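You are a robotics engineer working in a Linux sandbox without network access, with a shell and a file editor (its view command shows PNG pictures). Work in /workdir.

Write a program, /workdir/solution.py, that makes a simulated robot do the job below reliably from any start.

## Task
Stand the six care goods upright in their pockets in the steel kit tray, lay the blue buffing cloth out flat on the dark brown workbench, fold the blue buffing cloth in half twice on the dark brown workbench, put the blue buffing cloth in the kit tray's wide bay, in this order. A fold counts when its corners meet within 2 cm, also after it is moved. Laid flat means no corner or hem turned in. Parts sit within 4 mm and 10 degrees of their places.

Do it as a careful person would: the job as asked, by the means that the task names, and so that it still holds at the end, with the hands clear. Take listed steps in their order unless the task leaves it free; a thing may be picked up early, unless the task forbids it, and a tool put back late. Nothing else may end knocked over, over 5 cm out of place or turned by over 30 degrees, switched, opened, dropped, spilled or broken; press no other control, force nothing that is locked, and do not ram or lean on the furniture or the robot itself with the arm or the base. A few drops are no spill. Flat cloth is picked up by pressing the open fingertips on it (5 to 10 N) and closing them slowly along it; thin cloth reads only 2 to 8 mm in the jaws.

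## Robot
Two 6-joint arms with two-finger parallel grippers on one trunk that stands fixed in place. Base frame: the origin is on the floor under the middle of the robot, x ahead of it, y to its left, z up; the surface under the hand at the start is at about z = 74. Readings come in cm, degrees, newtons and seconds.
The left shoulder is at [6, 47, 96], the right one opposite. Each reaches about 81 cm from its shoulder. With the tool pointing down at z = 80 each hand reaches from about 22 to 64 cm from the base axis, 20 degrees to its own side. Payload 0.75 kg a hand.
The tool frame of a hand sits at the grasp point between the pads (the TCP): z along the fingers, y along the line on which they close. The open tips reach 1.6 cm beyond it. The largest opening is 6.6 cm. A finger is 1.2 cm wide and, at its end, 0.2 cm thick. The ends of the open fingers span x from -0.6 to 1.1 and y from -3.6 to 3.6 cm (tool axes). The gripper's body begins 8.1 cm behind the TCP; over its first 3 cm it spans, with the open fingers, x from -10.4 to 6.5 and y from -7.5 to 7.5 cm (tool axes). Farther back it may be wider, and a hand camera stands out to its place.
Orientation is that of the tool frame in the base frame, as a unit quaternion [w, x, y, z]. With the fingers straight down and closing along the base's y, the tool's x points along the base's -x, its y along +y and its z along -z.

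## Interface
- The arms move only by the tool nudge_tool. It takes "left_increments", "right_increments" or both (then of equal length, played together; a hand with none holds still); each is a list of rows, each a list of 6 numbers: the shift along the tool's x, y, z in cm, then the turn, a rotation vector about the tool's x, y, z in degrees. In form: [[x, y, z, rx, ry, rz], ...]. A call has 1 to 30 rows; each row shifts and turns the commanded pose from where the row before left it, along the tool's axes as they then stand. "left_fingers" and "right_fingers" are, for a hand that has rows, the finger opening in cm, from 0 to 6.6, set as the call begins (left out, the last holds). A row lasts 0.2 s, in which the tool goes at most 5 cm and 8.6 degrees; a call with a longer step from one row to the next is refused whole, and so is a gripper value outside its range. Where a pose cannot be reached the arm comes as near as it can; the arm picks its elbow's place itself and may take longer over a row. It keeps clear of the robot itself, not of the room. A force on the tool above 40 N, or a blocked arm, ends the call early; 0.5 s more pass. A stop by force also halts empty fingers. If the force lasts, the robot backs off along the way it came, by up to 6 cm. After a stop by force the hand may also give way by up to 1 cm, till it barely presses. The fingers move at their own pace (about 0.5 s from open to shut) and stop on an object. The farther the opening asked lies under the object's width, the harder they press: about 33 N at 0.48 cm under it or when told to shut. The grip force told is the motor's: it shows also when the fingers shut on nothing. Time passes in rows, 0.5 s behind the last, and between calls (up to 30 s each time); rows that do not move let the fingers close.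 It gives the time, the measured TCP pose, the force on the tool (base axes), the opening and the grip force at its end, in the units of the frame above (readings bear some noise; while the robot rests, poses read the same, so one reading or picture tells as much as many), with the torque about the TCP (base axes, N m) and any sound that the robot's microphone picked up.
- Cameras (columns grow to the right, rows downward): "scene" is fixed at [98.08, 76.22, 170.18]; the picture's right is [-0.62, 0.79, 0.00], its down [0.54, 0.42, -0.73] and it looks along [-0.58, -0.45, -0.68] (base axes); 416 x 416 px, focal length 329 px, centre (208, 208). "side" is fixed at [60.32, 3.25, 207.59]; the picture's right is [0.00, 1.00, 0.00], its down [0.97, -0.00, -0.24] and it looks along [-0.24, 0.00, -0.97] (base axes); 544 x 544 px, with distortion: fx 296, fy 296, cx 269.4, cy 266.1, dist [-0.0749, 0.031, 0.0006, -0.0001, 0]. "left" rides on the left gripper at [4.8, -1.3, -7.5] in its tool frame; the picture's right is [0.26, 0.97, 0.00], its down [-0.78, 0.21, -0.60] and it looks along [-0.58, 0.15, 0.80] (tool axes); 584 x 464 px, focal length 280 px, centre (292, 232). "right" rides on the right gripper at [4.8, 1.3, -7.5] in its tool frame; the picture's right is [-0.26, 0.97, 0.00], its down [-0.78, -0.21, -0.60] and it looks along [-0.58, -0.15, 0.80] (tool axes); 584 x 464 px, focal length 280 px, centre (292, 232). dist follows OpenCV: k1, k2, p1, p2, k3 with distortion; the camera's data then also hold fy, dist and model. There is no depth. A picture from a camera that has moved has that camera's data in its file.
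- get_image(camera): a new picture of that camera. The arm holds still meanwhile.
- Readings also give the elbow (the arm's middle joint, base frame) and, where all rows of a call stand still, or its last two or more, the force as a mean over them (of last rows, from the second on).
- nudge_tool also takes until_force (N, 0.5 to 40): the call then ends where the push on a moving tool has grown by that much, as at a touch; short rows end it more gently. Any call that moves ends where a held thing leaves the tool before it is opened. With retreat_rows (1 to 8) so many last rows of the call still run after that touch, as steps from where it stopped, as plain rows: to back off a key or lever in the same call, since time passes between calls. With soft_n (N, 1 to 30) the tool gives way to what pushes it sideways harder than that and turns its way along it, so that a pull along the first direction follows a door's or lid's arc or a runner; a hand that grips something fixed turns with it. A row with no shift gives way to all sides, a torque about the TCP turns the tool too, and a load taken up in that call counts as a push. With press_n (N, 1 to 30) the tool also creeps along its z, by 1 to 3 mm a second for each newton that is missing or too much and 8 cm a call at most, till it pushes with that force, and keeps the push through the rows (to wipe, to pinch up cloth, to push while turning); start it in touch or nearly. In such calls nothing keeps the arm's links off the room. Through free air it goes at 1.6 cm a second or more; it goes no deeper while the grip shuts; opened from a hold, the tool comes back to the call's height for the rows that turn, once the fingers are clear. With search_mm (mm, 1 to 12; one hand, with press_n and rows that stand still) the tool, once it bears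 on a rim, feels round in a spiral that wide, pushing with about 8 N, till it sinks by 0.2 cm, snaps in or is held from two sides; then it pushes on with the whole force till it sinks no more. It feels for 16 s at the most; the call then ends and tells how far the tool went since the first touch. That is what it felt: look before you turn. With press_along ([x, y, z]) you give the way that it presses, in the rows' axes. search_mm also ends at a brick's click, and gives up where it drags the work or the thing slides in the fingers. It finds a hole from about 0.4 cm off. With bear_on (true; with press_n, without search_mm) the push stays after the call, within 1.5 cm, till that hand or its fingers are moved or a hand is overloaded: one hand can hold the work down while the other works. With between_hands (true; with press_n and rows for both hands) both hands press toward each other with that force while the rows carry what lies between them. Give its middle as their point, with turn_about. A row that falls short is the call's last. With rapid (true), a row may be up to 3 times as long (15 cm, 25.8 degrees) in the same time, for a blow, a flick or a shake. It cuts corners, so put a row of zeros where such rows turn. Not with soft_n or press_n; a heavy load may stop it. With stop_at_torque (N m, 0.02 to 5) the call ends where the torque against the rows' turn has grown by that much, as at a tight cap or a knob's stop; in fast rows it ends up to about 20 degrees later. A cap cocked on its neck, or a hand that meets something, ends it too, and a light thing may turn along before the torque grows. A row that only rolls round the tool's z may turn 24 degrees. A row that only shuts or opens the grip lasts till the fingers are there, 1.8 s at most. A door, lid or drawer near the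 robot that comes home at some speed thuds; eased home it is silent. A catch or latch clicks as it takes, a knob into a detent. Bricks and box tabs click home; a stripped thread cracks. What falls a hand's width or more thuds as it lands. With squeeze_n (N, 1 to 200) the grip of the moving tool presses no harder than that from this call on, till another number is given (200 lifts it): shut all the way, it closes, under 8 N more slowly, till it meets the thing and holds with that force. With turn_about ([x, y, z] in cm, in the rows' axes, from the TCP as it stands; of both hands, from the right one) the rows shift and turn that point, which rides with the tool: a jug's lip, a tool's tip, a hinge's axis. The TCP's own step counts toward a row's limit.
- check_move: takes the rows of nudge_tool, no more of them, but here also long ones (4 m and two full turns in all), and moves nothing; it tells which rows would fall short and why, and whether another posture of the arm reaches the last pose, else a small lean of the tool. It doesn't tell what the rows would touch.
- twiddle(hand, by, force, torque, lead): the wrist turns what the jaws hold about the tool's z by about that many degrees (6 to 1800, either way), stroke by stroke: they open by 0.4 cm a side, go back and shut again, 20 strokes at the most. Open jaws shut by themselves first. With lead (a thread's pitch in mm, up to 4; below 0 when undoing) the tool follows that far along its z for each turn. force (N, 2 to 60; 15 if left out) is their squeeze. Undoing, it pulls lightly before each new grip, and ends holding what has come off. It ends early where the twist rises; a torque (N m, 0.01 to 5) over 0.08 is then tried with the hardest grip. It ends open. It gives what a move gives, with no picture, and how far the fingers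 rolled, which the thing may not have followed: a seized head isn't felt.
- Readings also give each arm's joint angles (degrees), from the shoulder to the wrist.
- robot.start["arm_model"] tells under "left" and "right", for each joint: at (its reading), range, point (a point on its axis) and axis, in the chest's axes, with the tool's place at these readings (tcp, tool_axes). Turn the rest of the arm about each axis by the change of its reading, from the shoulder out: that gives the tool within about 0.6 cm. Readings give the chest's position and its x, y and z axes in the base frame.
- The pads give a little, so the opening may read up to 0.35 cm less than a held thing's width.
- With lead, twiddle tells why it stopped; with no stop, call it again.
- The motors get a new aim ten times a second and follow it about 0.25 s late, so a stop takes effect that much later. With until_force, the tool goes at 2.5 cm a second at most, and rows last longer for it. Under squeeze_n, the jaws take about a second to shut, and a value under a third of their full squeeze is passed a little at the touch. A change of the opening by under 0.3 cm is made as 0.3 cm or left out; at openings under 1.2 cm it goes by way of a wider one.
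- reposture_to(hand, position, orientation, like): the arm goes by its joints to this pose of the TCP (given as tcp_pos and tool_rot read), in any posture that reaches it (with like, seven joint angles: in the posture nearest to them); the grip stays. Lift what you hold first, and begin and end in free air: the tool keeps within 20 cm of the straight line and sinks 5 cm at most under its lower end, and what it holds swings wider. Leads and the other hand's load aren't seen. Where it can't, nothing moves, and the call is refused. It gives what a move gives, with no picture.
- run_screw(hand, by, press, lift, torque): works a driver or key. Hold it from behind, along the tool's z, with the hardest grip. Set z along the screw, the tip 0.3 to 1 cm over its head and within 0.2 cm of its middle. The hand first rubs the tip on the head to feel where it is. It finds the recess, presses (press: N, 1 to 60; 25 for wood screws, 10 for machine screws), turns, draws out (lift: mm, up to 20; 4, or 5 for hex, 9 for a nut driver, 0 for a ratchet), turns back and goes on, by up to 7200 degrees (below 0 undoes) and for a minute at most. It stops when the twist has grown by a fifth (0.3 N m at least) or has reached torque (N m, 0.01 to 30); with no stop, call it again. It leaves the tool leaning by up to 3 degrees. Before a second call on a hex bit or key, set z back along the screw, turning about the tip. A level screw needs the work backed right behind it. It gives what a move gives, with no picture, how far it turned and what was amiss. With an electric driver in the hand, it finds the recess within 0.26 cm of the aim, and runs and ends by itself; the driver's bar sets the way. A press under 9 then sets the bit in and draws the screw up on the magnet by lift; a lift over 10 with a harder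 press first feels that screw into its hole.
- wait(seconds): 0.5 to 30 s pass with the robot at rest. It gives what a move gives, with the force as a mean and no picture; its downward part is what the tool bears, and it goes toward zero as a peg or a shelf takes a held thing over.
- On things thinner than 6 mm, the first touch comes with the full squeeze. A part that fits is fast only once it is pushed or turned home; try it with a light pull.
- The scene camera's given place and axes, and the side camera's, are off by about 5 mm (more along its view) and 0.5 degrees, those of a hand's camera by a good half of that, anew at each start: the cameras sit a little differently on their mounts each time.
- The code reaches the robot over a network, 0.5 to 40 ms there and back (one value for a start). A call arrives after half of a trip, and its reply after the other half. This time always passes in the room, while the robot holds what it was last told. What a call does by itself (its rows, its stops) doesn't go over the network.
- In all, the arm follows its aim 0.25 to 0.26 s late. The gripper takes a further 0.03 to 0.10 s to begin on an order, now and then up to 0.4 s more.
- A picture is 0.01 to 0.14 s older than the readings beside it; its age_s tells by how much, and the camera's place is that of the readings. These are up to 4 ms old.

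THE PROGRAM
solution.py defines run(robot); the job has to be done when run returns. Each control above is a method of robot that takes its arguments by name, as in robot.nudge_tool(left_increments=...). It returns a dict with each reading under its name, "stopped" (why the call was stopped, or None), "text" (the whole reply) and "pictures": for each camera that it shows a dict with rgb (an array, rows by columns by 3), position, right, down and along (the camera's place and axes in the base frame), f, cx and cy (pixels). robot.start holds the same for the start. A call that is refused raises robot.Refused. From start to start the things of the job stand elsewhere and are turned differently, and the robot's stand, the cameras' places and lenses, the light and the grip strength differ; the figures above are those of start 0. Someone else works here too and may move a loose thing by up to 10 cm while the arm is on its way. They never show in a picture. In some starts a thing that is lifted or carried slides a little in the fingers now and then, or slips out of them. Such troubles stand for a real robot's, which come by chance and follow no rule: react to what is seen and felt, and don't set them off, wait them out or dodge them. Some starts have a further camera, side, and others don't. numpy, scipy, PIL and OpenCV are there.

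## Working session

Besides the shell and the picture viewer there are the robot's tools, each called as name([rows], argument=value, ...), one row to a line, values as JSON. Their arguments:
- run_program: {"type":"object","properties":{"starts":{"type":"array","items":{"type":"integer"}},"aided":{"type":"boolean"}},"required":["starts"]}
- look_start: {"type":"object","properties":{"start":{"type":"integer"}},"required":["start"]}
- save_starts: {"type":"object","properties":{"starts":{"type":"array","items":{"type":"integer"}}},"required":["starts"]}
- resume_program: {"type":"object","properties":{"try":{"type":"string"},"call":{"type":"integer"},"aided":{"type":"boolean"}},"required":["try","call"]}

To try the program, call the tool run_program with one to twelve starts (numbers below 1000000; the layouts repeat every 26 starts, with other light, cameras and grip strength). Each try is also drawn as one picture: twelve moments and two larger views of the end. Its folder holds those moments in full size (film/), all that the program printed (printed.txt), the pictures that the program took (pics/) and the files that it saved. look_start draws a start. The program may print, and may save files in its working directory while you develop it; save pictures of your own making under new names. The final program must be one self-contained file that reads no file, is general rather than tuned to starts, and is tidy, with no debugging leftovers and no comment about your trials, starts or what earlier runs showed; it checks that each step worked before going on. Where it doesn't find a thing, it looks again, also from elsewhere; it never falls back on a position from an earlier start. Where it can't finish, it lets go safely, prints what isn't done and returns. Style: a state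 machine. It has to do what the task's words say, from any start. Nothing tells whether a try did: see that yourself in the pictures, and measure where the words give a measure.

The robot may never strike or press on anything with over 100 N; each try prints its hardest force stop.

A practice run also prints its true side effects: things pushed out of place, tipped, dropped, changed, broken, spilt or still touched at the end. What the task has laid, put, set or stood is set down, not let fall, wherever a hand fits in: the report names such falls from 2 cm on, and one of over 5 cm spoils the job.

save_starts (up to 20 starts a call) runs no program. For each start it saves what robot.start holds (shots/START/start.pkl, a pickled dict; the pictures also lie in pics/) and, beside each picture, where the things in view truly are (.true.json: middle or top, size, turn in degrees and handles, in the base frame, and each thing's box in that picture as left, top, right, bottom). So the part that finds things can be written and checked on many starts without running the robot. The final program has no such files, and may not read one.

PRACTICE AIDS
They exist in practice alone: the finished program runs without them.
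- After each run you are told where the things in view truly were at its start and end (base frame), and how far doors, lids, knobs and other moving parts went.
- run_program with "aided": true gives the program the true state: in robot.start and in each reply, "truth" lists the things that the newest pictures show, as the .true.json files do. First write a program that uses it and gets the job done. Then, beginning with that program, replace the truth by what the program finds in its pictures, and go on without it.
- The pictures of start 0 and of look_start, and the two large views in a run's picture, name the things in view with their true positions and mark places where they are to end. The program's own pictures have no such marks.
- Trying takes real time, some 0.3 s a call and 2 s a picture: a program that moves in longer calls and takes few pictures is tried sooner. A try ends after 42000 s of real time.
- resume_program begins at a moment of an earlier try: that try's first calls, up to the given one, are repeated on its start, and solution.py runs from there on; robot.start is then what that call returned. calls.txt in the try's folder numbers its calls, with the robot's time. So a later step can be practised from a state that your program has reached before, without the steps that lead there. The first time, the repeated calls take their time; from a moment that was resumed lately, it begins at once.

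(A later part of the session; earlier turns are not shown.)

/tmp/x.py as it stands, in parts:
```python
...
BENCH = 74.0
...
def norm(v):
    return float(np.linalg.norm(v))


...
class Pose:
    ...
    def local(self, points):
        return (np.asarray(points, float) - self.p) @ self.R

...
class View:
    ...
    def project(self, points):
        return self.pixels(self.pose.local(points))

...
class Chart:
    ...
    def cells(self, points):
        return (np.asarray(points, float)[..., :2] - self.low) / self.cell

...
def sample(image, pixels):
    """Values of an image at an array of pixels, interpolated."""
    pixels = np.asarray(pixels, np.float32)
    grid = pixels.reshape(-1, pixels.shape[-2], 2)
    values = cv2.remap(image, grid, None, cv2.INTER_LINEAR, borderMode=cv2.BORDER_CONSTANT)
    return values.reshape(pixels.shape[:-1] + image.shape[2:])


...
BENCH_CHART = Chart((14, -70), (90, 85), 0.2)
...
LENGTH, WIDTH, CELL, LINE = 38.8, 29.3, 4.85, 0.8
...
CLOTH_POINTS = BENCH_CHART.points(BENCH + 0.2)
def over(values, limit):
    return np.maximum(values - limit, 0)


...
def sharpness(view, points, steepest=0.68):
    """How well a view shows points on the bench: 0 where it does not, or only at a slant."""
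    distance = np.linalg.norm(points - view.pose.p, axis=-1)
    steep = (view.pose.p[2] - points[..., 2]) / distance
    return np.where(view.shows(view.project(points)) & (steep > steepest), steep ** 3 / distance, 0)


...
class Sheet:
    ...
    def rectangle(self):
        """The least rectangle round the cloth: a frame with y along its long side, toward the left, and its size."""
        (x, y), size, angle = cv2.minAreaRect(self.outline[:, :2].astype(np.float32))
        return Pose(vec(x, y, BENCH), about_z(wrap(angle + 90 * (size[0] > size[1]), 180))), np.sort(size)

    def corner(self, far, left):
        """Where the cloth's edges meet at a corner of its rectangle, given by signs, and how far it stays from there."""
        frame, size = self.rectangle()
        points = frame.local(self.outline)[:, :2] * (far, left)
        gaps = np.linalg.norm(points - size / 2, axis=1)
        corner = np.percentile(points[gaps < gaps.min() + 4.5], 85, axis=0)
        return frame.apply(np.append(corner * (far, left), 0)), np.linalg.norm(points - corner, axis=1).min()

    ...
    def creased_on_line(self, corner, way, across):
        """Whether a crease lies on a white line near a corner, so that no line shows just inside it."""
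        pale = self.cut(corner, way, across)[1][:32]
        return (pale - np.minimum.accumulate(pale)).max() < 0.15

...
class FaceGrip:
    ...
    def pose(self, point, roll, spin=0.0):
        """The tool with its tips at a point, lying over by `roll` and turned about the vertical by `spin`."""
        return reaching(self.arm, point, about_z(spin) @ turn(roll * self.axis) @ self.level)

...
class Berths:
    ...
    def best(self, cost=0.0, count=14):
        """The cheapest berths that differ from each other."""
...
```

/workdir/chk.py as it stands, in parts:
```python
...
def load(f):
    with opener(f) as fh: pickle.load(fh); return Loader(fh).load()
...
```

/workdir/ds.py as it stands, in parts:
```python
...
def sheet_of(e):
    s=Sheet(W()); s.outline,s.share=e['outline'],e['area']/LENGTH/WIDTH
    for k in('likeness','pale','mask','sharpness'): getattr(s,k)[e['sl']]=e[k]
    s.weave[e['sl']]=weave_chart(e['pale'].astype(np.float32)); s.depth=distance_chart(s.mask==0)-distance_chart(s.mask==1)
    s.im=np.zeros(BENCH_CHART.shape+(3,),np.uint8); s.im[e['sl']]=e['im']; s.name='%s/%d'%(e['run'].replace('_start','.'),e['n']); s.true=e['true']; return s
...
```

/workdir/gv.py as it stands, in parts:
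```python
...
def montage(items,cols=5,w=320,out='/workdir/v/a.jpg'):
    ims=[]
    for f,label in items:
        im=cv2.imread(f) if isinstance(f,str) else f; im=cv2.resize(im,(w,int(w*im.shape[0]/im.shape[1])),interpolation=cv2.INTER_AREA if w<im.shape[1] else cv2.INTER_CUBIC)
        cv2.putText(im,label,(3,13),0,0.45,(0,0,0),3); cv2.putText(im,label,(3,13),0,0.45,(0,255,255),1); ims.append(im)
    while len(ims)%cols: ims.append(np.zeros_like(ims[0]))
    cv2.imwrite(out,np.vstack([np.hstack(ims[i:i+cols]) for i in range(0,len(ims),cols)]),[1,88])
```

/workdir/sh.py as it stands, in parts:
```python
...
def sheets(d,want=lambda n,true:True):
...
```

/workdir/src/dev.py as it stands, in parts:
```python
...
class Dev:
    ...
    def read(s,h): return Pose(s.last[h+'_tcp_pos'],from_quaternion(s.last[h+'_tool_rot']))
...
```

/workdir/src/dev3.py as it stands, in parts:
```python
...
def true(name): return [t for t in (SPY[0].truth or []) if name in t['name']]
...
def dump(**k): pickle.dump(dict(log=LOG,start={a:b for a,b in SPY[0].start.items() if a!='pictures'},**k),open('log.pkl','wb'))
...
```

View /workdir/v/b.jpg

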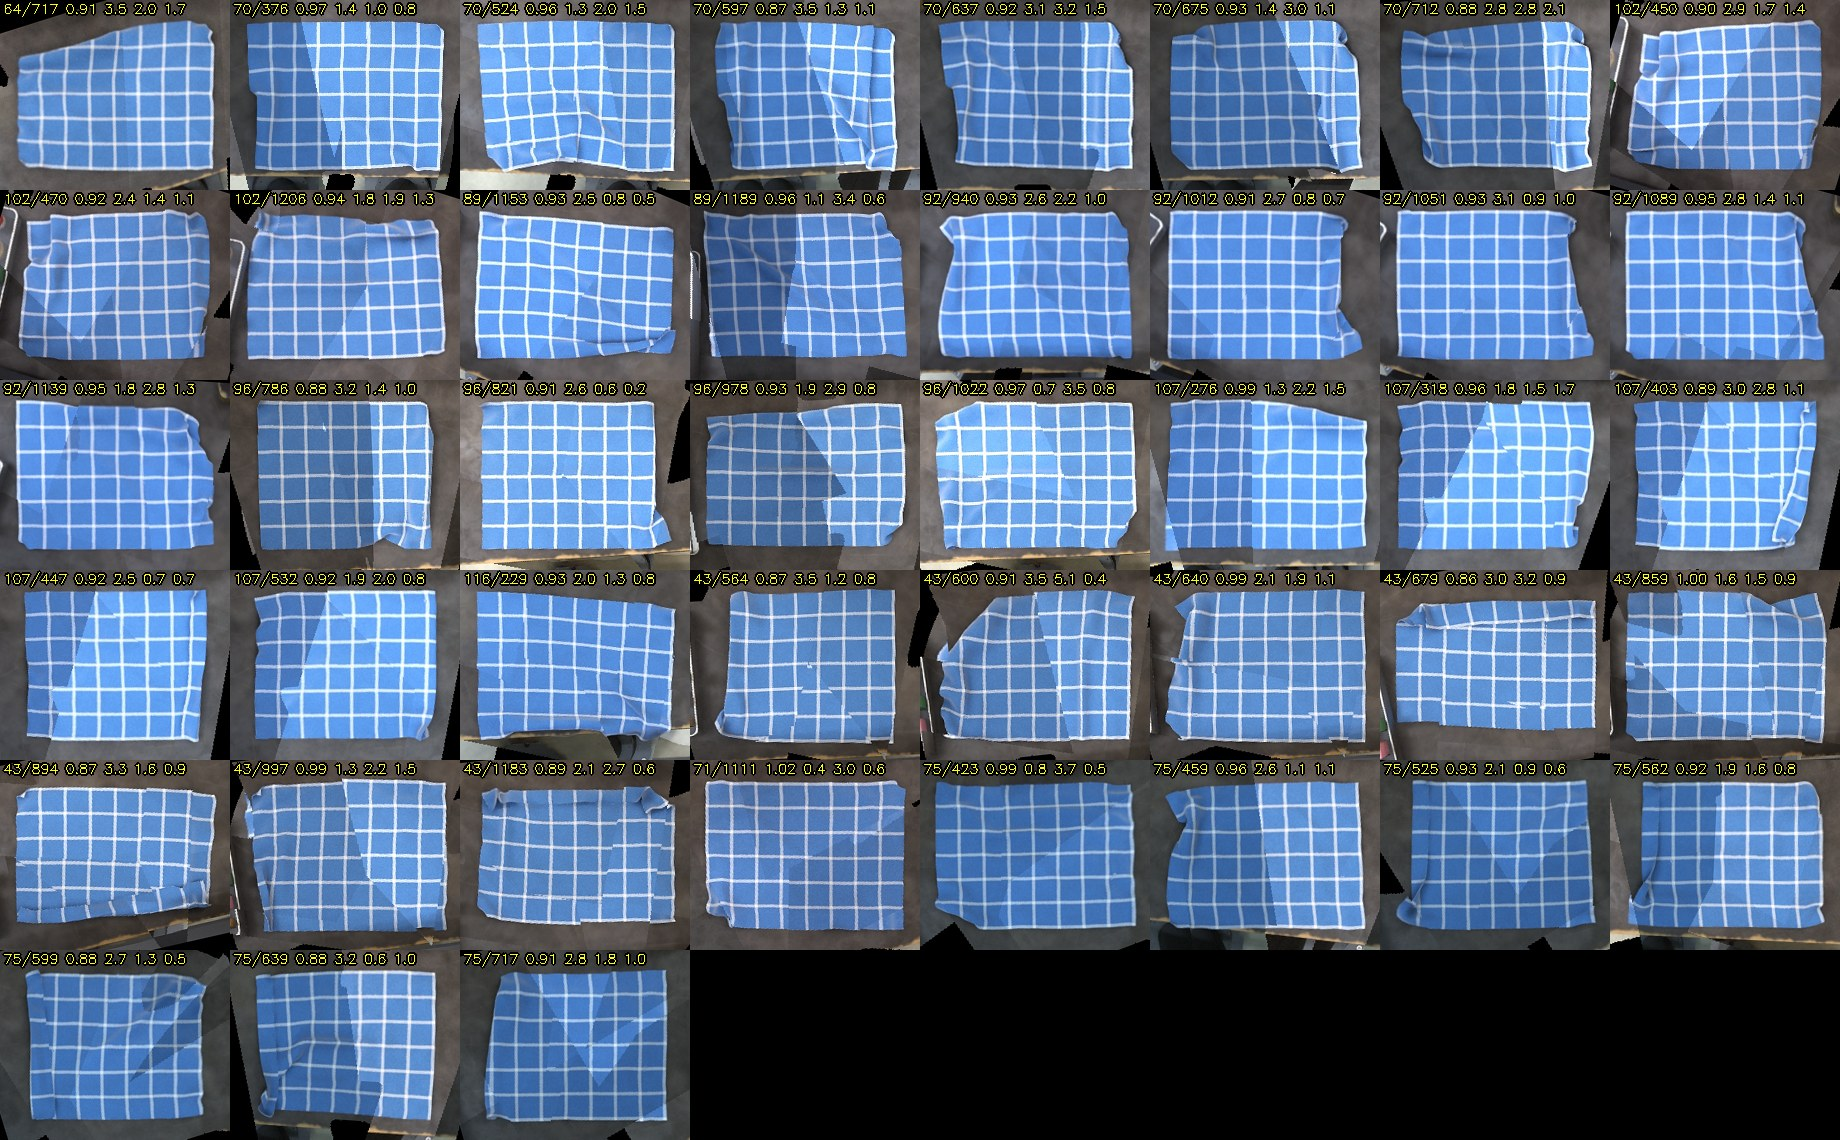

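View /workdir/v/a.jpg

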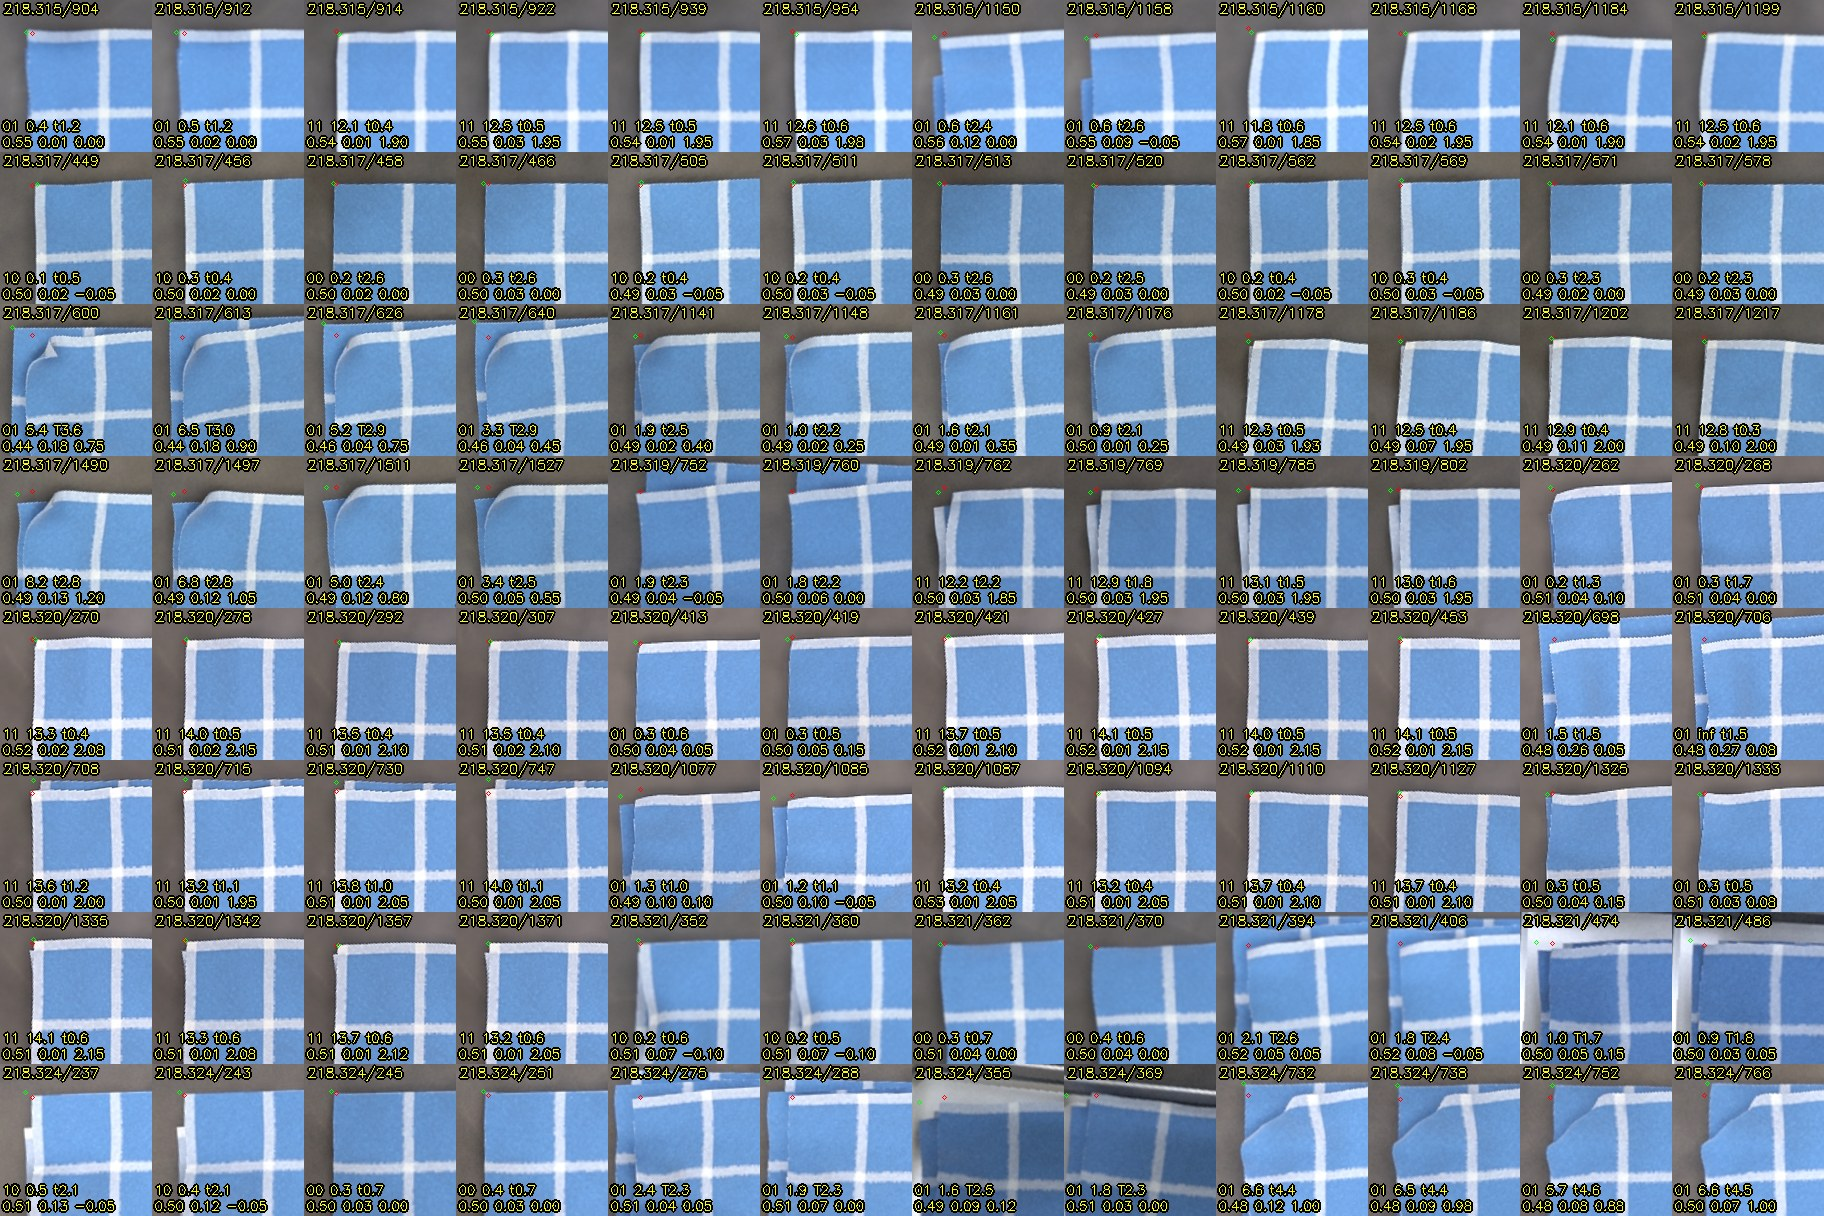

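```bash
cd /workdir && cat ds.py | head -40; cat mkds.py; grep -n "def hand_views" -A16 an.py; sed -n '/FOLD1/,/VERDICT/p' runs/218_start315/out.txt | tail -42 | cut -c1-150
```

```text
exec(open('sh.py').read())
from gv import montage
class W:
    def surface(s): return None
def entries(pat='*'): return [e for f in sorted(glob.glob('ds/%s.pk'%pat)) for e in pickle.load(open(f,'rb'))]
def sheet_of(e):
    s=Sheet(W()); s.outline,s.share=e['outline'],e['area']/LENGTH/WIDTH
    for k in('likeness','pale','mask','sharpness'): getattr(s,k)[e['sl']]=e[k]
    s.weave[e['sl']]=weave_chart(e['pale'].astype(np.float32)); s.depth=distance_chart(s.mask==0)-distance_chart(s.mask==1)
    s.im=np.zeros(BENCH_CHART.shape+(3,),np.uint8); s.im[e['sl']]=e['im']; s.name='%s/%d'%(e['run'].replace('_start','.'),e['n']); s.true=e['true']; return s
def pic(s,k=6,marks=(),lines=(),chart=None):
    f=s.rectangle()[0]; xs,ys=np.meshgrid(np.arange(19,-19,-1/k),np.arange(23,-23,-1/k),indexing='ij'); c=BENCH_CHART.cells(f.apply(np.dstack([xs,ys,0*xs]))).astype(np.float32)
    im=np.ascontiguousarray(cv2.remap(s.im if chart is None else chart,c[...,0],c[...,1],cv2.INTER_CUBIC)[:,:,::-1]); px=lambda p:tuple(np.round(((23,19)-f.local(p)[1::-1])*k).astype(int).tolist())
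    for m in marks: cv2.circle(im,px(m),3,(0,0,255),1)
    for a,b in lines: cv2.line(im,px(a),px(b),(0,0,255),2,cv2.LINE_AA)
    return im
exec(open('sh.py').read())
R=170
for d in sys.argv[1:]:
    out=[]
    for s in sheets(d):
        if s.outline is None or s.share<0.72: continue
        im=np.zeros(BENCH_CHART.shape+(3,),np.uint8); best=np.zeros(BENCH_CHART.shape)
        for v in s.views:
            k=sharpness(v,CLOTH_POINTS); b=k>best; im[b]=sample(v.rgb,v.project(CLOTH_POINTS))[b]; best[b]=k[b]
        i,j=np.nonzero(s.mask); sl=np.s_[max(i.min()-30,0):i.max()+30,max(j.min()-30,0):j.max()+30]
        out.append(dict(run=d,n=s.n,true=s.true,sl=sl,im=im[sl],outline=s.outline,area=s.share*LENGTH*WIDTH,**{k:getattr(s,k)[sl].astype(np.float16 if k!='mask' else np.uint8) for k in('likeness','pale','mask','sharpness')}))
    pickle.dump(out,open('ds/%s.pk'%d,'wb')); print(d,len(out),flush=True)
22:def hand_views(d,want=lambda e:True):
23-    L=pickle.load(open(f'runs/{d}/log.pkl','rb')); out=[]
24-    fs=sorted([f[:-4] for f in glob.glob(f'runs/{d}/pics/*.png') if f.endswith(('_left.png','_right.png'))],key=lambda f:int(os.path.basename(f).split('_')[0]))
25-    fs=fs[-len(L['log']):]
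26-    for e,f in zip(L['log'],fs):
27-        assert f.endswith(e["side"])
28-        if not want(e): continue
29-        j=json.load(open(f+'.json')); j['rgb']=cv2.imread(f+'.png')[:,:,::-1]
30-        v=View(j); v.given=v.pose; v.pose=Pose(*e['pose']); v.q=e['q']; v.e=e; v.bench_tint=e.get('tint',v.bench_tint); v.f=f; v.n=e['n']; v.side=e['side']
31-        v.tool=v.pose@Pose(*e['mount']).inverse()
32-        for side in(-1,1): v.hide(v.tool.apply(finger_points(side,e['opening'])),6)
33-        out.append(v)
34-    return L,out
35-TRUE={'bottle':'polish bottle','jar':'wax jar','bar':'buffing bar','block':'scouring block','brush':'hand brush'}
36-def draw(im,v,t,col=(0,255,255),k=1,off=(0,0)):
37-    for c,_,px in t.drawn(v): cv2.polylines(im,[np.round(((px+0.5-off)*k-0.5)*16).astype(np.int32)],True,col,1,cv2.LINE_AA,4)
38-def crop(v,ts,size=260,r=6.0,c=None):
[888 1622s]   aside [0.19 0.14] 0.04
[889 1624s]   pinched right 0.25 [0.17 0.17]
[890 1628s]   span 34.5 lag -0.21
[891 1629s]   span 34.9 lag 0.51
[892 1629s]   span 35.7 lag 0.91
[897 1640s] STATE inspect 3287
[902 1651s] STATE decide 3295
[902 1651s] TRUE decide open 0.5 top 75.6 [[44.2, -41.5, 0.1], [43.8, -41.5, 0.1], [38.1, -2.5, 0.5], [39.1, -2.7, 1.2]] gaps [ 0.4  1.2 39.1 39.1 39.
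[902 1651s]   views 2
[902 1651s]   shape [14.77 40.61] [0.59 0.5  0.57]
[902 1651s]   crease 43210000000000000000000000000000
[902 1651s]   crease 54332222222110000000000000000000
[902 1651s] VERDICT fold_again
[1110 2011s] FOLD1 [(array([45.42, 19.82]), -91, 0.0), (array([ 44.08, -15.21]), 89, 0.0)] lay [ 35.5 -23.5] 6 -1 cost 2.8
[1112 2013s]   offset [ 0.04 -0.  ] misfit 1.2 cloth 354
[1112 2013s]   line 0.62 at 0.26
[1115 2017s]   pressed left lean 0.0 [-0.3 -0.1  0. ] F 19.5
[1116 2017s]   line 0.58 at 0.33
[1116 2017s]   centre [ 0.33 -0.01]
[1121 2022s]   pressed left lean 0.0 [-0.4  0.1  0.1] F 19.3
[1122 2022s]   line 0.56 at 0.16
[1122 2022s]   centre [ 0.16 -0.  ]
[1123 2024s]   aside [-0.29 -0.04] 0.08
[1124 2026s]   pinched left 0.25 [-0.5  -0.12]
[1126 2030s]   offset [-0.01  0.57] misfit 4.3 cloth 341
[1126 2030s]   line 0.68 at 0.48
[1132 2037s]   pressed right lean 0.0 [0.  0.1 0.1] F 7.4
[1133 2037s]   line 0.56 at 0.21
[1133 2037s]   centre [ 0.21 -0.01]
[1134 2039s]   aside [0.09 0.27] 0.06
[1135 2040s]   pinched right 0.25 [0.31 0.24]
[1136 2044s]   span 34.4 lag -0.24
[1137 2045s]   span 34.8 lag 0.56
[1138 2046s]   span 35.4 lag 1.15
[1143 2056s] STATE inspect 4003
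[1148 2067s] STATE decide 4011
[1148 2067s] TRUE decide open 0.5 top 76.4 [[44.3, -41.4, 0.1], [43.7, -41.3, 0.1], [35.9, -2.7, 0.2], [38.3, -2.8, 0.1]] gaps [ 0.6  2.4 38.9 39.1 39
[1148 2067s]   views 2
[1148 2067s]   shape [14.32 40.36] [0.94 0.88 0.46]
[1148 2067s]   crease 54321111111111000000000000000000
[1148 2067s]   crease 54221111111111110000000000000000
[1148 2067s] VERDICT fold_again
```

```bash
cd /workdir && cat sh.py; grep -lc "FOLD1" runs/*/out.txt | xargs grep -c FOLD1 | sed 's/runs.//; s/.out.txt//; s/_start/./' | tr '\n' ' '; sed -n '/def plan_first_fold/,/^def /p' src/i_lay.py; sed -n '/^class Lay/,/^class Berths/p' src/i_lay.py | head -70
```

```text
exec(open('an.py').read())
import re,gzip
def P(*a): pass
WHY=collections.Counter()
class Loader(pickle.Unpickler):
    def persistent_load(s,p): return None if p[0] in('none','robot') else globals()[p[1]] if p[0]=='cls' else KINDS[p[1]]
def job_of(f):
    with (gzip.open(f) if f.endswith('z') else open(f,'rb')) as fh: pickle.load(fh); return Loader(fh).load()
def world_of(d): return job_of(sorted(glob.glob('runs/%s/ck_*.pkz'%d),key=os.path.getmtime)[-1]).world
def sheets(d,want=lambda n,true:True):
    world=world_of(d); true=None; ns=[e['n'] for e in pickle.load(open(f'runs/{d}/log.pkl','rb'))['log']]
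    for l in open('runs/%s/out.txt'%d,errors='ignore'):
        m=re.match(r'\[(\d+) .*TRUE decide open (\S+) top (\S+) (\[\[.*\]\])',l)
        if m: true=(float(m[2]),float(m[3]),np.array(eval(m[4]))+BENCH*UP)
        m=re.match(r'\[(\d+) .* views (\d+)',l)
        if m and want(int(m[1]),true):
            s=Sheet(world); s.n=int(m[1]); s.true=true; s.run=d; own=[n for n in ns if n<=s.n][-int(m[2]):]; s.views=hand_views(d,lambda e:e['n'] in own)[1]
            for v in s.views: s.add(v)
            yield s
def mosaic(sheet,r=27,k=1.3,lines=(),text=''):
    im=np.zeros(BENCH_CHART.shape+(3,),np.uint8); best=np.zeros(BENCH_CHART.shape)
    for v in sheet.views:
        s=sharpness(v,CLOTH_POINTS); b=s>best; im[b]=sample(v.rgb,v.project(CLOTH_POINTS))[b]; best[b]=s[b]
    im=(255*(im/255.)**0.7).astype(np.uint8); px=lambda p:tuple(np.round(BENCH_CHART.cells(p)).astype(int).tolist())
    for t in sheet.tips(): cv2.circle(im,px(t.place),4,(255,0,0),1)
    if sheet.true:
        for c in sheet.true[2]: cv2.circle(im,px(c),1,(255,255,0),2)
    for i,(a,b) in enumerate(lines): cv2.line(im,px(a),px(b),((0,255,0),(255,0,255))[i>0],1)
    im=cv2.getRectSubPix(im,(int(r*8),int(r*10)),tuple(map(float,BENCH_CHART.cells(sheet.rectangle()[0].p)))).transpose(1,0,2)[::-1,::-1]
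    im=cv2.resize(np.ascontiguousarray(im),None,fx=k,fy=k); cv2.putText(im,'%s/%d %s'%(sheet.run.replace('_start','.'),sheet.n,text),(2,12),0,0.42,(255,255,0)); return im
120.1:1 121.16:1 123.8:1 123.9:1 125.20:1 125.9:1 170.19:3 170.21:4 170.8:1 175.34:1 175.45:3 179.38:6 179.44:1 179.49:1 180.28:2 180.30:1 180.32:3 180.39:1 181.55:5 181.60:1 181.64:4 181.70:1 182.102:4 182.89:1 182.92:12 182.96:1 183.109:1 183.113:1 183.116:1 191.113:1 192.113:1 202.71:3 202.73:1 202.75:1 218.315:3 218.317:3 218.319:1 218.320:5 218.321:1 218.324:3 def plan_first_fold(world, arms, sheet):
    """How to take the flat cloth by the middles of its short hems and lay it down as a strip, or None.

    A corner with one white hem curls most readily. The half that has it on the right goes beneath, so that it ends on top, in view."""
    left, right = arms
    frame = sheet.rectangle()[0]
    middles = [(sheet.corner(1, arm.sign)[0] + sheet.corner(-1, arm.sign)[0]) / 2 for arm in arms]
    options = [folding_pinches(world, arm, middle, frame) for arm, middle in zip(arms, middles)]
    berths = Berths(world, WIDTH / 2, LENGTH, 14.5)
    berths.carried_by(arms, LENGTH - 4, 6.0)
    end, hem = LENGTH / 2, -berths.way * WIDTH / 4
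    wrist = lambda arm, x, y: np.linalg.norm(berths.at(x, y) - arm.shoulder[:2], axis=1)
    berths.cost += 0.15 * over(wrist(right, 0, end + 8.5), 55.5) ** 2 + 0.15 * over(wrist(right, 0, -end - 17), 53) ** 2
    berths.cost += 0.05 * over(wrist(left, hem * 0.3, end + 13), 52) ** 2 + berths.reach(left, hem * 0.3, end - 1.4, 3.0, berths.left)
    berths.cost += 3 * (berths.drag < 7)
    way = V.get('way') or np.sign(sheet.middle_line(0) * sheet.middle_line(1))
    for sign, offset in ((1, 0.3 * hem), (-1, 0 * hem)):
        berths.keep_clear([offset + x for x in (-6.5, 2, 10.4)], (sign * (end + 10), sign * (end + 15.5)), 1.5)
    for way, plan_on, pinches in itertools.product((way, -way), (plan_stowing_cloth, plan_dragging), pinch_pairs(options, 2)):
        carry = Carry(pinches)
        for lay in berths.best(1e3 * (berths.way != way), 20):
            side = -lay.way * lay.frame.R[:, 0]
            corners = [lay.frame.apply((0, y, 0)) + side * WIDTH / 4 for y in (-end, end)]
            span = carry.station[4]
            if carry.passable(world, lay.lifting(carry, span) + lay.lowering(carry, span)) \
                    and plan_second_fold(world, right, corners, side) \
                    and plan_on(world, arms, corners[1], -lay.frame.R[:, 1], side):
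                return middles, carry, lay
    return None


Stowing = collections.namedtuple("Stowing", "spin carrying laying leaving")


def stowing(grip, way, roll):
class Lay(collections.namedtuple("Lay", "frame way start end hang cost")):
    """The hanging cloth is lowered along a slope, so that its lower edge lands first and trails."""

    SHARES = (0.1, 0.25, 0.5, 0.75, 0.9, 1.0)

    def station(self, carry, x, height, span):
        spin = wrap(heading(self.frame.R[:, 1] if len(carry.arms) > 1 else self.way * self.frame.R[:, 0]) - heading(carry.line))
        return vec(*self.frame.apply((x, 0, height)), spin, span)

    def lifting(self, carry, span):
        start = self.station(carry, self.start, self.hang + 3.5, span)
        between = carry.station + (start - carry.station) * vec(0.25, 0.25, 0.7, 0.25, 0.0)
        return [carry.station + vec(0, 0, 4, 0, 0), between, start]

    def lowering(self, carry, span):
        return [self.station(carry, self.start + share * (self.end - self.start), 1.2 + (self.hang - 1.2) * (1 - share ** 1.3), span)
                for share in self.SHARES]

    def ironing(self, carry, span):
        """For each hand, the pinch with which it lands, sweeping its corner out, and the one at which its parted fingers end."""
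        strokes, ahead = [], self.way * self.frame.R[:, 0]
        station = self.lowering(carry, span)[-2]
        for held, tip in zip(carry.pinches, carry.tips(station)):
            outward, onward = (unit(tip - station[:3]), 2.3 * ahead) if len(carry.arms) > 1 else (ahead, 0)
            for roll in (0, 7, 14):
                landed = Pinch(held.world, held.arm, tip - SWEEP * outward + onward, held.yaw + station[3], roll=roll)
                parted = landed.shifted(SWEEP * outward + landed.sideways(outward) * SPREAD / 2 + 2.2 * ahead)
                if landed.joints is not None and parted.joints is not None:
                    break
            strokes.append((landed, parted))
        return strokes


def pinches_near(world, sheet, arm, place, hem):
    """The best few pinches near a place on the outline that have both fingertips on the cloth, with their costs.

    Fingers that close along the `hem` leave the least of it to turn over, and along the weave they hold best."""
    centres = place + box_points(*[np.arange(-8, 8, 0.25)] * 2, (0,))
    distances, found = np.linalg.norm(centres - place, axis=1), {90: [], -90: []}
    for askew in np.arange(-90, 90, 22.5):
        closing = about_z(askew) @ hem
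        inside = np.min([on_chart(sheet.depth, centres + side * closing) for side in (-SPREAD / 2 - 0.7, 0, SPREAD / 2 + 0.7)], 0)
        far = distances + 100 * (inside < 1.1)
        awkward = far.min() / 2 + abs(askew) / 60 + 2.2 * sheet.across_weave(place, closing)
        for facing in found:
            pinch = Pinch(world, arm, centres[far.argmin()], heading(closing) + facing)
            found[facing].append((pinch.cost + awkward, pinch))
    cost = lambda entry: entry[0]
    return sorted([entry for own in found.values() for entry in sorted(own, key=cost)[:2] if cost(entry) < 50], key=cost)


def pinch_pairs(options, count=8):
    """The best pairs of pinches, from two lists with costs, at which the arms keep clear of each other."""
    pairs = sorted(itertools.product(*options), key=lambda pair: pair[0][0] + pair[1][0])
    apart = lambda a, b: min(arms_apart({a.arm: first, b.arm: second}) for first, second in
                             ((a.joints, b.joints), (a.lookout_joints, b.joints), (a.joints, b.lookout_joints)))
    return itertools.islice(((a, b) for (_, a), (_, b) in pairs if apart(a, b) > 2.5), count)


def continuous(pinches):
    """Whether a hand can slide from each of the pinches on to the next."""
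    return all(pinch.joints is not None for pinch in pinches) and np.abs(np.diff([pinch.joints for pinch in pinches], axis=0)).max() < 8


def folding_pinches(world, arm, middle, frame):
    """The pinches, with their costs, that a hand can make at the middle of the flat cloth's short hem."""
    for inset in (2.0, 2.8, 1.4):
        pinches = [Pinch(world, arm, middle - inset * arm.sign * frame.R[:, 1], heading(frame.R[:, 0]) + facing, 25.0) for facing in (-90, 90)]
        if any(np.isfinite(pinch.cost) for pinch in pinches):
            break
```

```bash
cd /workdir && cat > mkst.py <<'E'
"""dataset of strips"""
exec(open('sh.py').read())
def strip(n,t):
    if not t or not 0.46<t[0]<0.58: return False
    d=np.sort(spatial.distance.pdist(t[2])); return d[1]<5 and d[2]>35
for d in sys.argv[1:]:
    out=[]
    for s in sheets(d,strip):
        if s.outline is None: continue
        im=np.zeros(BENCH_CHART.shape+(3,),np.uint8); best=np.zeros(BENCH_CHART.shape); eye=np.zeros(BENCH_CHART.shape,np.uint8)
        for i,v in enumerate(s.views):
            k=sharpness(v,CLOTH_POINTS); b=k>best; im[b]=sample(v.rgb,v.project(CLOTH_POINTS))[b]; best[b]=k[b]; eye[b]=i
        i,j=np.nonzero(s.mask); sl=np.s_[max(i.min()-30,0):i.max()+30,max(j.min()-30,0):j.max()+30]
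        out.append(dict(run=d,n=s.n,true=s.true,sl=sl,im=im[sl],eye=eye[sl],eyes=[v.pose.p for v in s.views],outline=s.outline,area=s.share*LENGTH*WIDTH,**{k:getattr(s,k)[sl].astype(np.float16 if k!='mask' else np.uint8) for k in('likeness','pale','mask','sharpness')}))
    pickle.dump(out,open('ds/%s.st'%d,'wb')); print(d,len(out),end='; ',flush=True)
E
time ( python3 mkst.py $(cd runs; ls -d 218_start3{15,17,19,20,21,24} 202_* 191_* 192_* 183_*) & python3 mkst.py $(cd runs; ls -d 182_* 181_* 179_*); wait )
```

```text
183_start107 0; 183_start109 1; 183_start113 1; 183_start116 1; 179_start38 3; 191_start113 1; 179_start44 1; 179_start46 0; 179_start49 1; 192_start113 1; 202_start43 0; 202_start71 3; 202_start73 1; 202_start75 1; 181_start55 5; 181_start60 1; 218_start315 3; 181_start64 4; 181_start70 0; 218_start317 5; 182_start102 4; 218_start319 1; 182_start89 1; 182_start92 2; 182_start96 1; 218_start320 7; 218_start321 1; 218_start324 3; 
real	0m12.634s
user	0m21.433s
sys	0m0.691s
```

```bash
cd /workdir && cat > st.py <<'E'
exec(open('ds.py').read())
rows=[]; it=[]
for f in sorted(glob.glob('ds/*.st')):
  for e in pickle.load(open(f,'rb')):
    s=sheet_of(e); c=s.true[2]; fr,size=s.rectangle(); l=fr.local(c); far=np.sign(l[:,0].mean()); white=c[[0,3],2].sum()>c[[1,2],2].sum()
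    if e['run'].endswith(('315','320')): white=True
    for left in(1,-1):
        k=[i for i in range(4) if l[i,1]*left>0]
        if len(k)!=2: continue
        top=[i for i in k if (i in(0,3))==white][0]; low=sum(k)-top; gap=(l[low,0]-l[top,0])*far; end=(l[low,1]-l[top,1])*left
        way,across=far*fr.R[:,0],-left*fr.R[:,1]; start=s.corner(-far,left)[0]
        steps=np.arange(-4,20,0.05); cells=BENCH_CHART.cells(start+steps[:,None,None]*way+np.arange(1.2,3.9,0.2)[:,None]*across)
        cloth,pale=(np.median(sample(ch,cells),axis=1) for ch in(s.likeness,s.pale)); e0=steps[0]+0.05*(1-cloth[steps<5]).sum(); e1=10+0.05*cloth[steps>10].sum()
        ln=[]
        for n in(1,2):
            w=over(pale,np.median(pale[cloth>0.5])+0.2)*(np.abs(steps-e0-n*CELL)<2.4); ln.append(w@steps/(w.sum()+1e-9))
        eye=e['eyes'][np.argmax([((p[2]-BENCH)/norm(p-start))**3/norm(p-start) for p in e['eyes']])]; slant=(eye-start)@way/(eye[2]-BENCH)
        topw=ln[0]-e0+2*CELL+(0.4 if white else -0.4)
        rows.append((gap,s.name,left,white,end,e1-e0,topw,slant,s.creased_on_line(start,way,across),c[top,2]-BENCH))
        g=np.arange(-2,17,1/8); p=BENCH_CHART.cells(start+g[None,:,None]*way+np.arange(-2,7,1/8)[:,None,None]*across).astype(np.float32)
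        it.append((gap,np.ascontiguousarray(cv2.remap(s.im,p[...,0],p[...,1],cv2.INTER_CUBIC)[:,:,::-1]),'%s g%.1f'%(s.name,gap)))
for r in sorted(rows): print('%4.1f %-12s %2d w%d end %4.1f width %.1f topw %.2f slant %4.1f ok%d z%.1f'%r) if abs(r[0])>float(os.environ.get('G',0)) else 0
montage([i[1:] for i in sorted(it,key=lambda i:i[0])],10,182)
pickle.dump(rows,open('/tmp/rows.pk','wb'))
E
python3 st.py | awk '{printf "%s%s", $0, NR%2?" | ":"\n"}' | sed 's/end //g; s/width //g; s/topw //g; s/slant //g'
```

```text
-4.6 179.38/253   -1 w1  1.3 15.1 15.09 -0.2 ok1 z0.7 | -4.0 181.64/676   -1 w1 -1.8 13.6 13.40 -0.1 ok0 z0.8
-3.6 179.38/400    1 w1  0.1 15.4 15.68  0.1 ok0 z0.1 | -3.4 179.38/253    1 w1 -1.1 14.9 15.26  0.1 ok0 z0.1
-3.3 179.38/400   -1 w1  0.2 13.8 13.96 -0.1 ok0 z0.3 | -3.2 183.109/423  -1 w0 -2.8 14.4 14.02  0.5 ok1 z0.1
-2.7 218.324/1057 -1 w0  1.2 16.3 12.75  0.4 ok0 z0.1 | -2.4 218.315/1148  1 w1  0.5 13.3 14.74 -0.2 ok1 z0.1
-2.3 181.64/255    1 w0 -2.0 14.9 14.28 -0.1 ok1 z0.7 | -2.0 218.317/447  -1 w0 -1.5 14.5 14.13 -0.2 ok1 z0.3
-2.0 218.324/235   1 w0  0.5 13.9 13.83  0.1 ok1 z0.1 | -2.0 181.64/361    1 w0 -1.9 14.8 14.25  0.0 ok1 z0.1
-2.0 182.96/611   -1 w0 -1.6 14.9 14.29 -0.1 ok1 z0.7 | -2.0 218.317/503  -1 w0 -1.6 14.7 14.36  0.1 ok1 z0.3
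-1.8 181.64/460    1 w0 -1.5 14.4 14.24  0.0 ok1 z0.1 | -1.7 218.317/560  -1 w0 -1.6 14.9 14.30  0.1 ok1 z0.3
-1.3 179.44/750    1 w0 -0.5 14.0 13.88 -0.0 ok1 z0.1 | -1.2 181.55/475   -1 w0  0.4 14.7 14.24  0.0 ok1 z0.3
-1.2 182.102/1134 -1 w1 -3.2 13.7 13.85  0.4 ok1 z0.8 | -1.2 183.113/212  -1 w0  0.9 14.4 13.96 -0.1 ok1 z0.1
-1.2 181.60/770   -1 w0 -0.5 14.6 14.22  0.0 ok1 z0.1 | -1.1 218.320/260   1 w1  0.6 14.9 14.84  0.4 ok1 z0.1
-1.1 182.92/1252  -1 w0 -0.3 14.5 14.09  0.0 ok1 z0.9 | -1.1 182.89/866   -1 w1  0.5 14.8 14.47 -0.1 ok1 z0.9
-1.0 183.116/318  -1 w1 -0.1 13.6 14.10  0.4 ok1 z0.8 | -1.0 218.315/902   1 w1  0.3 14.5 14.25 -0.2 ok1 z1.2
-0.9 218.320/1202 -1 w1 -0.3 14.7 14.40  0.3 ok1 z0.4 | -0.8 202.71/1249  -1 w0 -2.0 14.3 13.80 -0.0 ok1 z0.4
-0.8 182.96/611    1 w0  0.8 14.7 14.11  0.0 ok1 z0.4 | -0.8 181.55/367   -1 w0 -0.1 14.4 14.22  0.0 ok1 z0.6
-0.8 181.64/255   -1 w0  0.7 14.4 14.25 -0.1 ok1 z0.1 | -0.7 218.315/598   1 w1  1.9 13.4 14.56  0.4 ok1 z0.2
-0.7 181.64/361   -1 w0  0.7 14.2 14.07 -0.1 ok1 z0.1 | -0.6 182.102/1018 -1 w1 -1.2 13.0 13.26  0.4 ok0 z1.3
-0.6 181.55/367    1 w0 -0.0 14.5 14.36  0.1 ok1 z0.1 | -0.6 191.113/216  -1 w0  0.0 14.7 14.21 -0.1 ok1 z0.1
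-0.6 218.321/350   1 w0  0.1 14.9 14.50  0.4 ok1 z1.1 | -0.6 218.320/411   1 w1  0.2 14.9 14.94  0.4 ok1 z0.1
-0.6 218.315/1148 -1 w1 -0.2 14.1 14.32 -0.1 ok1 z0.1 | -0.6 218.319/750  -1 w1  1.2 14.2 14.35 -0.1 ok1 z1.8
-0.5 179.49/279   -1 w0  0.2 14.5 13.94 -0.1 ok1 z0.7 | -0.5 181.55/580   -1 w0  0.3 14.3 14.21  0.0 ok1 z1.2
-0.5 202.73/634   -1 w1  0.9 14.9 14.83  0.4 ok1 z0.2 | -0.5 218.320/1323 -1 w1  0.4 15.1 14.94  0.5 ok1 z0.6
-0.5 218.324/730  -1 w1  0.8 14.5 14.48 -0.1 ok1 z0.5 | -0.5 182.102/546   1 w0  0.9 14.3 14.44  0.3 ok1 z0.1
-0.5 192.113/218  -1 w0 -0.1 14.4 13.99 -0.1 ok1 z0.2 | -0.4 218.324/235  -1 w0 -0.6 15.1 14.74  0.2 ok1 z0.3
-0.4 218.320/260  -1 w1  0.1 15.1 15.09  0.4 ok1 z0.2 | -0.4 202.71/929   -1 w0 -0.0 14.7 14.53  0.5 ok1 z0.9
-0.4 218.320/411  -1 w1 -0.1 15.1 15.07  0.4 ok1 z0.3 | -0.4 181.55/690   -1 w0 -0.0 14.6 14.34  0.0 ok1 z0.4
-0.4 218.321/350  -1 w0 -0.2 14.9 14.84  0.4 ok1 z0.7 | -0.4 218.315/902  -1 w1 -0.1 14.3 14.42 -0.1 ok1 z0.1
-0.4 202.75/914   -1 w1  0.4 15.0 15.06  0.4 ok1 z1.1 | -0.4 182.102/546  -1 w0 -1.7 13.6 13.58  0.4 ok1 z0.3
-0.3 218.317/1488 -1 w1  0.1 14.5 14.52  0.0 ok1 z0.1 | -0.3 218.317/447   1 w0 -0.1 15.0 14.53 -0.2 ok1 z0.9
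-0.3 181.55/262    1 w0  0.8 14.3 14.28  0.1 ok1 z0.4 | -0.3 182.92/720   -1 w0  1.0 14.8 14.32 -0.2 ok1 z0.4
-0.3 218.320/1075  1 w1  1.0 14.0 14.65  0.4 ok1 z0.1 | -0.3 218.320/1075 -1 w1 -0.0 14.9 14.91  0.4 ok1 z0.7
-0.3 181.55/690    1 w0  0.1 14.3 14.24  0.1 ok1 z0.3 | -0.3 218.320/1323  1 w1  0.4 14.6 14.97  0.4 ok1 z0.2
-0.3 192.113/218   1 w0  0.2 14.6 14.18 -0.1 ok1 z0.5 | -0.3 218.317/1139 -1 w1  0.2 14.3 14.38 -0.2 ok1 z0.3
-0.3 181.55/262   -1 w0 -0.5 14.7 14.26  0.0 ok1 z1.1 | -0.2 218.317/503   1 w0 -0.2 14.8 14.44 -0.1 ok1 z0.8
-0.2 181.60/770    1 w0  0.6 14.6 14.24  0.0 ok1 z1.6 | -0.2 218.317/560   1 w0 -0.1 14.7 14.31  0.1 ok1 z0.8
-0.2 202.71/606    1 w1  0.9 14.5 14.64 -0.0 ok1 z1.1 | -0.2 191.113/216   1 w0  0.2 14.7 14.37  0.1 ok1 z0.3
-0.2 181.55/580    1 w0  0.3 14.0 14.24  0.1 ok1 z0.2 | -0.2 181.55/475    1 w0 -0.7 14.4 14.18  0.1 ok1 z0.1
-0.1 179.44/750   -1 w0  0.3 14.2 13.96 -0.1 ok1 z0.9 | -0.1 202.75/914    1 w1  0.6 14.9 14.93  0.4 ok1 z1.9
-0.1 179.49/279    1 w0  0.2 14.6 14.12 -0.2 ok1 z0.2 | -0.0 218.320/1165 -1 w1 -1.2 14.6 14.81  0.2 ok1 z0.3
 0.0 202.71/606   -1 w1 -0.6 14.3 14.30 -0.1 ok1 z0.1 |  0.1 218.317/1488  1 w1  1.9 14.6 14.64  0.1 ok1 z2.2
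 0.1 218.320/1202  1 w1  2.8 14.0 14.32  0.8 ok1 z0.7 |  0.4 182.92/1252   1 w0  1.1 14.4 14.08 -0.1 ok1 z1.6
 0.6 183.116/318   1 w1  0.4 14.9 14.57  0.4 ok1 z0.6 |  0.6 218.317/1139  1 w1  1.3 14.7 14.79 -0.2 ok1 z2.1
 0.6 202.71/1249   1 w0  1.7 14.5 14.26 -0.0 ok1 z2.0 |  0.7 183.109/423   1 w0  0.3 14.7 14.32  0.4 ok1 z0.6
 0.8 218.320/696  -1 w1 -0.5 14.9 14.48 -0.1 ok1 z0.9 |  1.0 218.324/1057  1 w0 -2.7 14.1 14.13  0.4 ok1 z0.6
 1.1 202.71/929    1 w0  2.1 13.4 12.84  0.4 ok0 z0.4 |  1.1 181.64/460   -1 w0  2.0 14.1 14.41 -0.1 ok1 z0.3
 1.2 182.89/866    1 w1  0.5 14.7 14.15  0.0 ok1 z1.7 |  1.2 182.102/1134  1 w1  0.3 13.9 13.02  0.3 ok0 z0.9
 1.2 182.102/1284  1 w1 -0.0 14.6 13.46  0.3 ok0 z0.8 |  1.3 218.320/696   1 w1  0.7 14.7 14.23 -0.1 ok1 z0.3
 1.6 218.315/598  -1 w1 -1.8 14.6 13.44  0.5 ok0 z0.9 |  1.7 202.73/634    1 w1  0.3 14.4 13.95  0.4 ok1 z1.4
 1.7 182.102/1018  1 w1 -0.0 13.9 14.39  0.3 ok0 z0.4 |  1.8 181.64/676    1 w1  1.0 14.4 15.03  0.0 ok1 z0.1
 1.9 218.320/1165  1 w1  0.3 15.1 14.56  0.1 ok1 z0.4 |  2.0 182.102/1284 -1 w1 -1.1 13.8 14.32  0.4 ok1 z1.5
 2.2 218.319/750   1 w1 -0.7 15.0 14.35 -0.1 ok1 z0.7 |  2.7 183.113/212   1 w0 -0.5 14.1 13.31 -0.1 ok1 z0.3
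 3.0 182.92/720    1 w0 -0.2 14.5 12.46 -0.1 ok0 z0.4 |  3.5 179.38/622   -1 w0 -0.7 15.0 14.37 -0.1 ok0 z0.6
 4.0 218.324/730   1 w1  1.9 14.9 14.58 -0.1 ok1 z0.3 |  4.1 179.38/622    1 w0  1.8 14.5 13.87  0.1 ok1 z0.7
```

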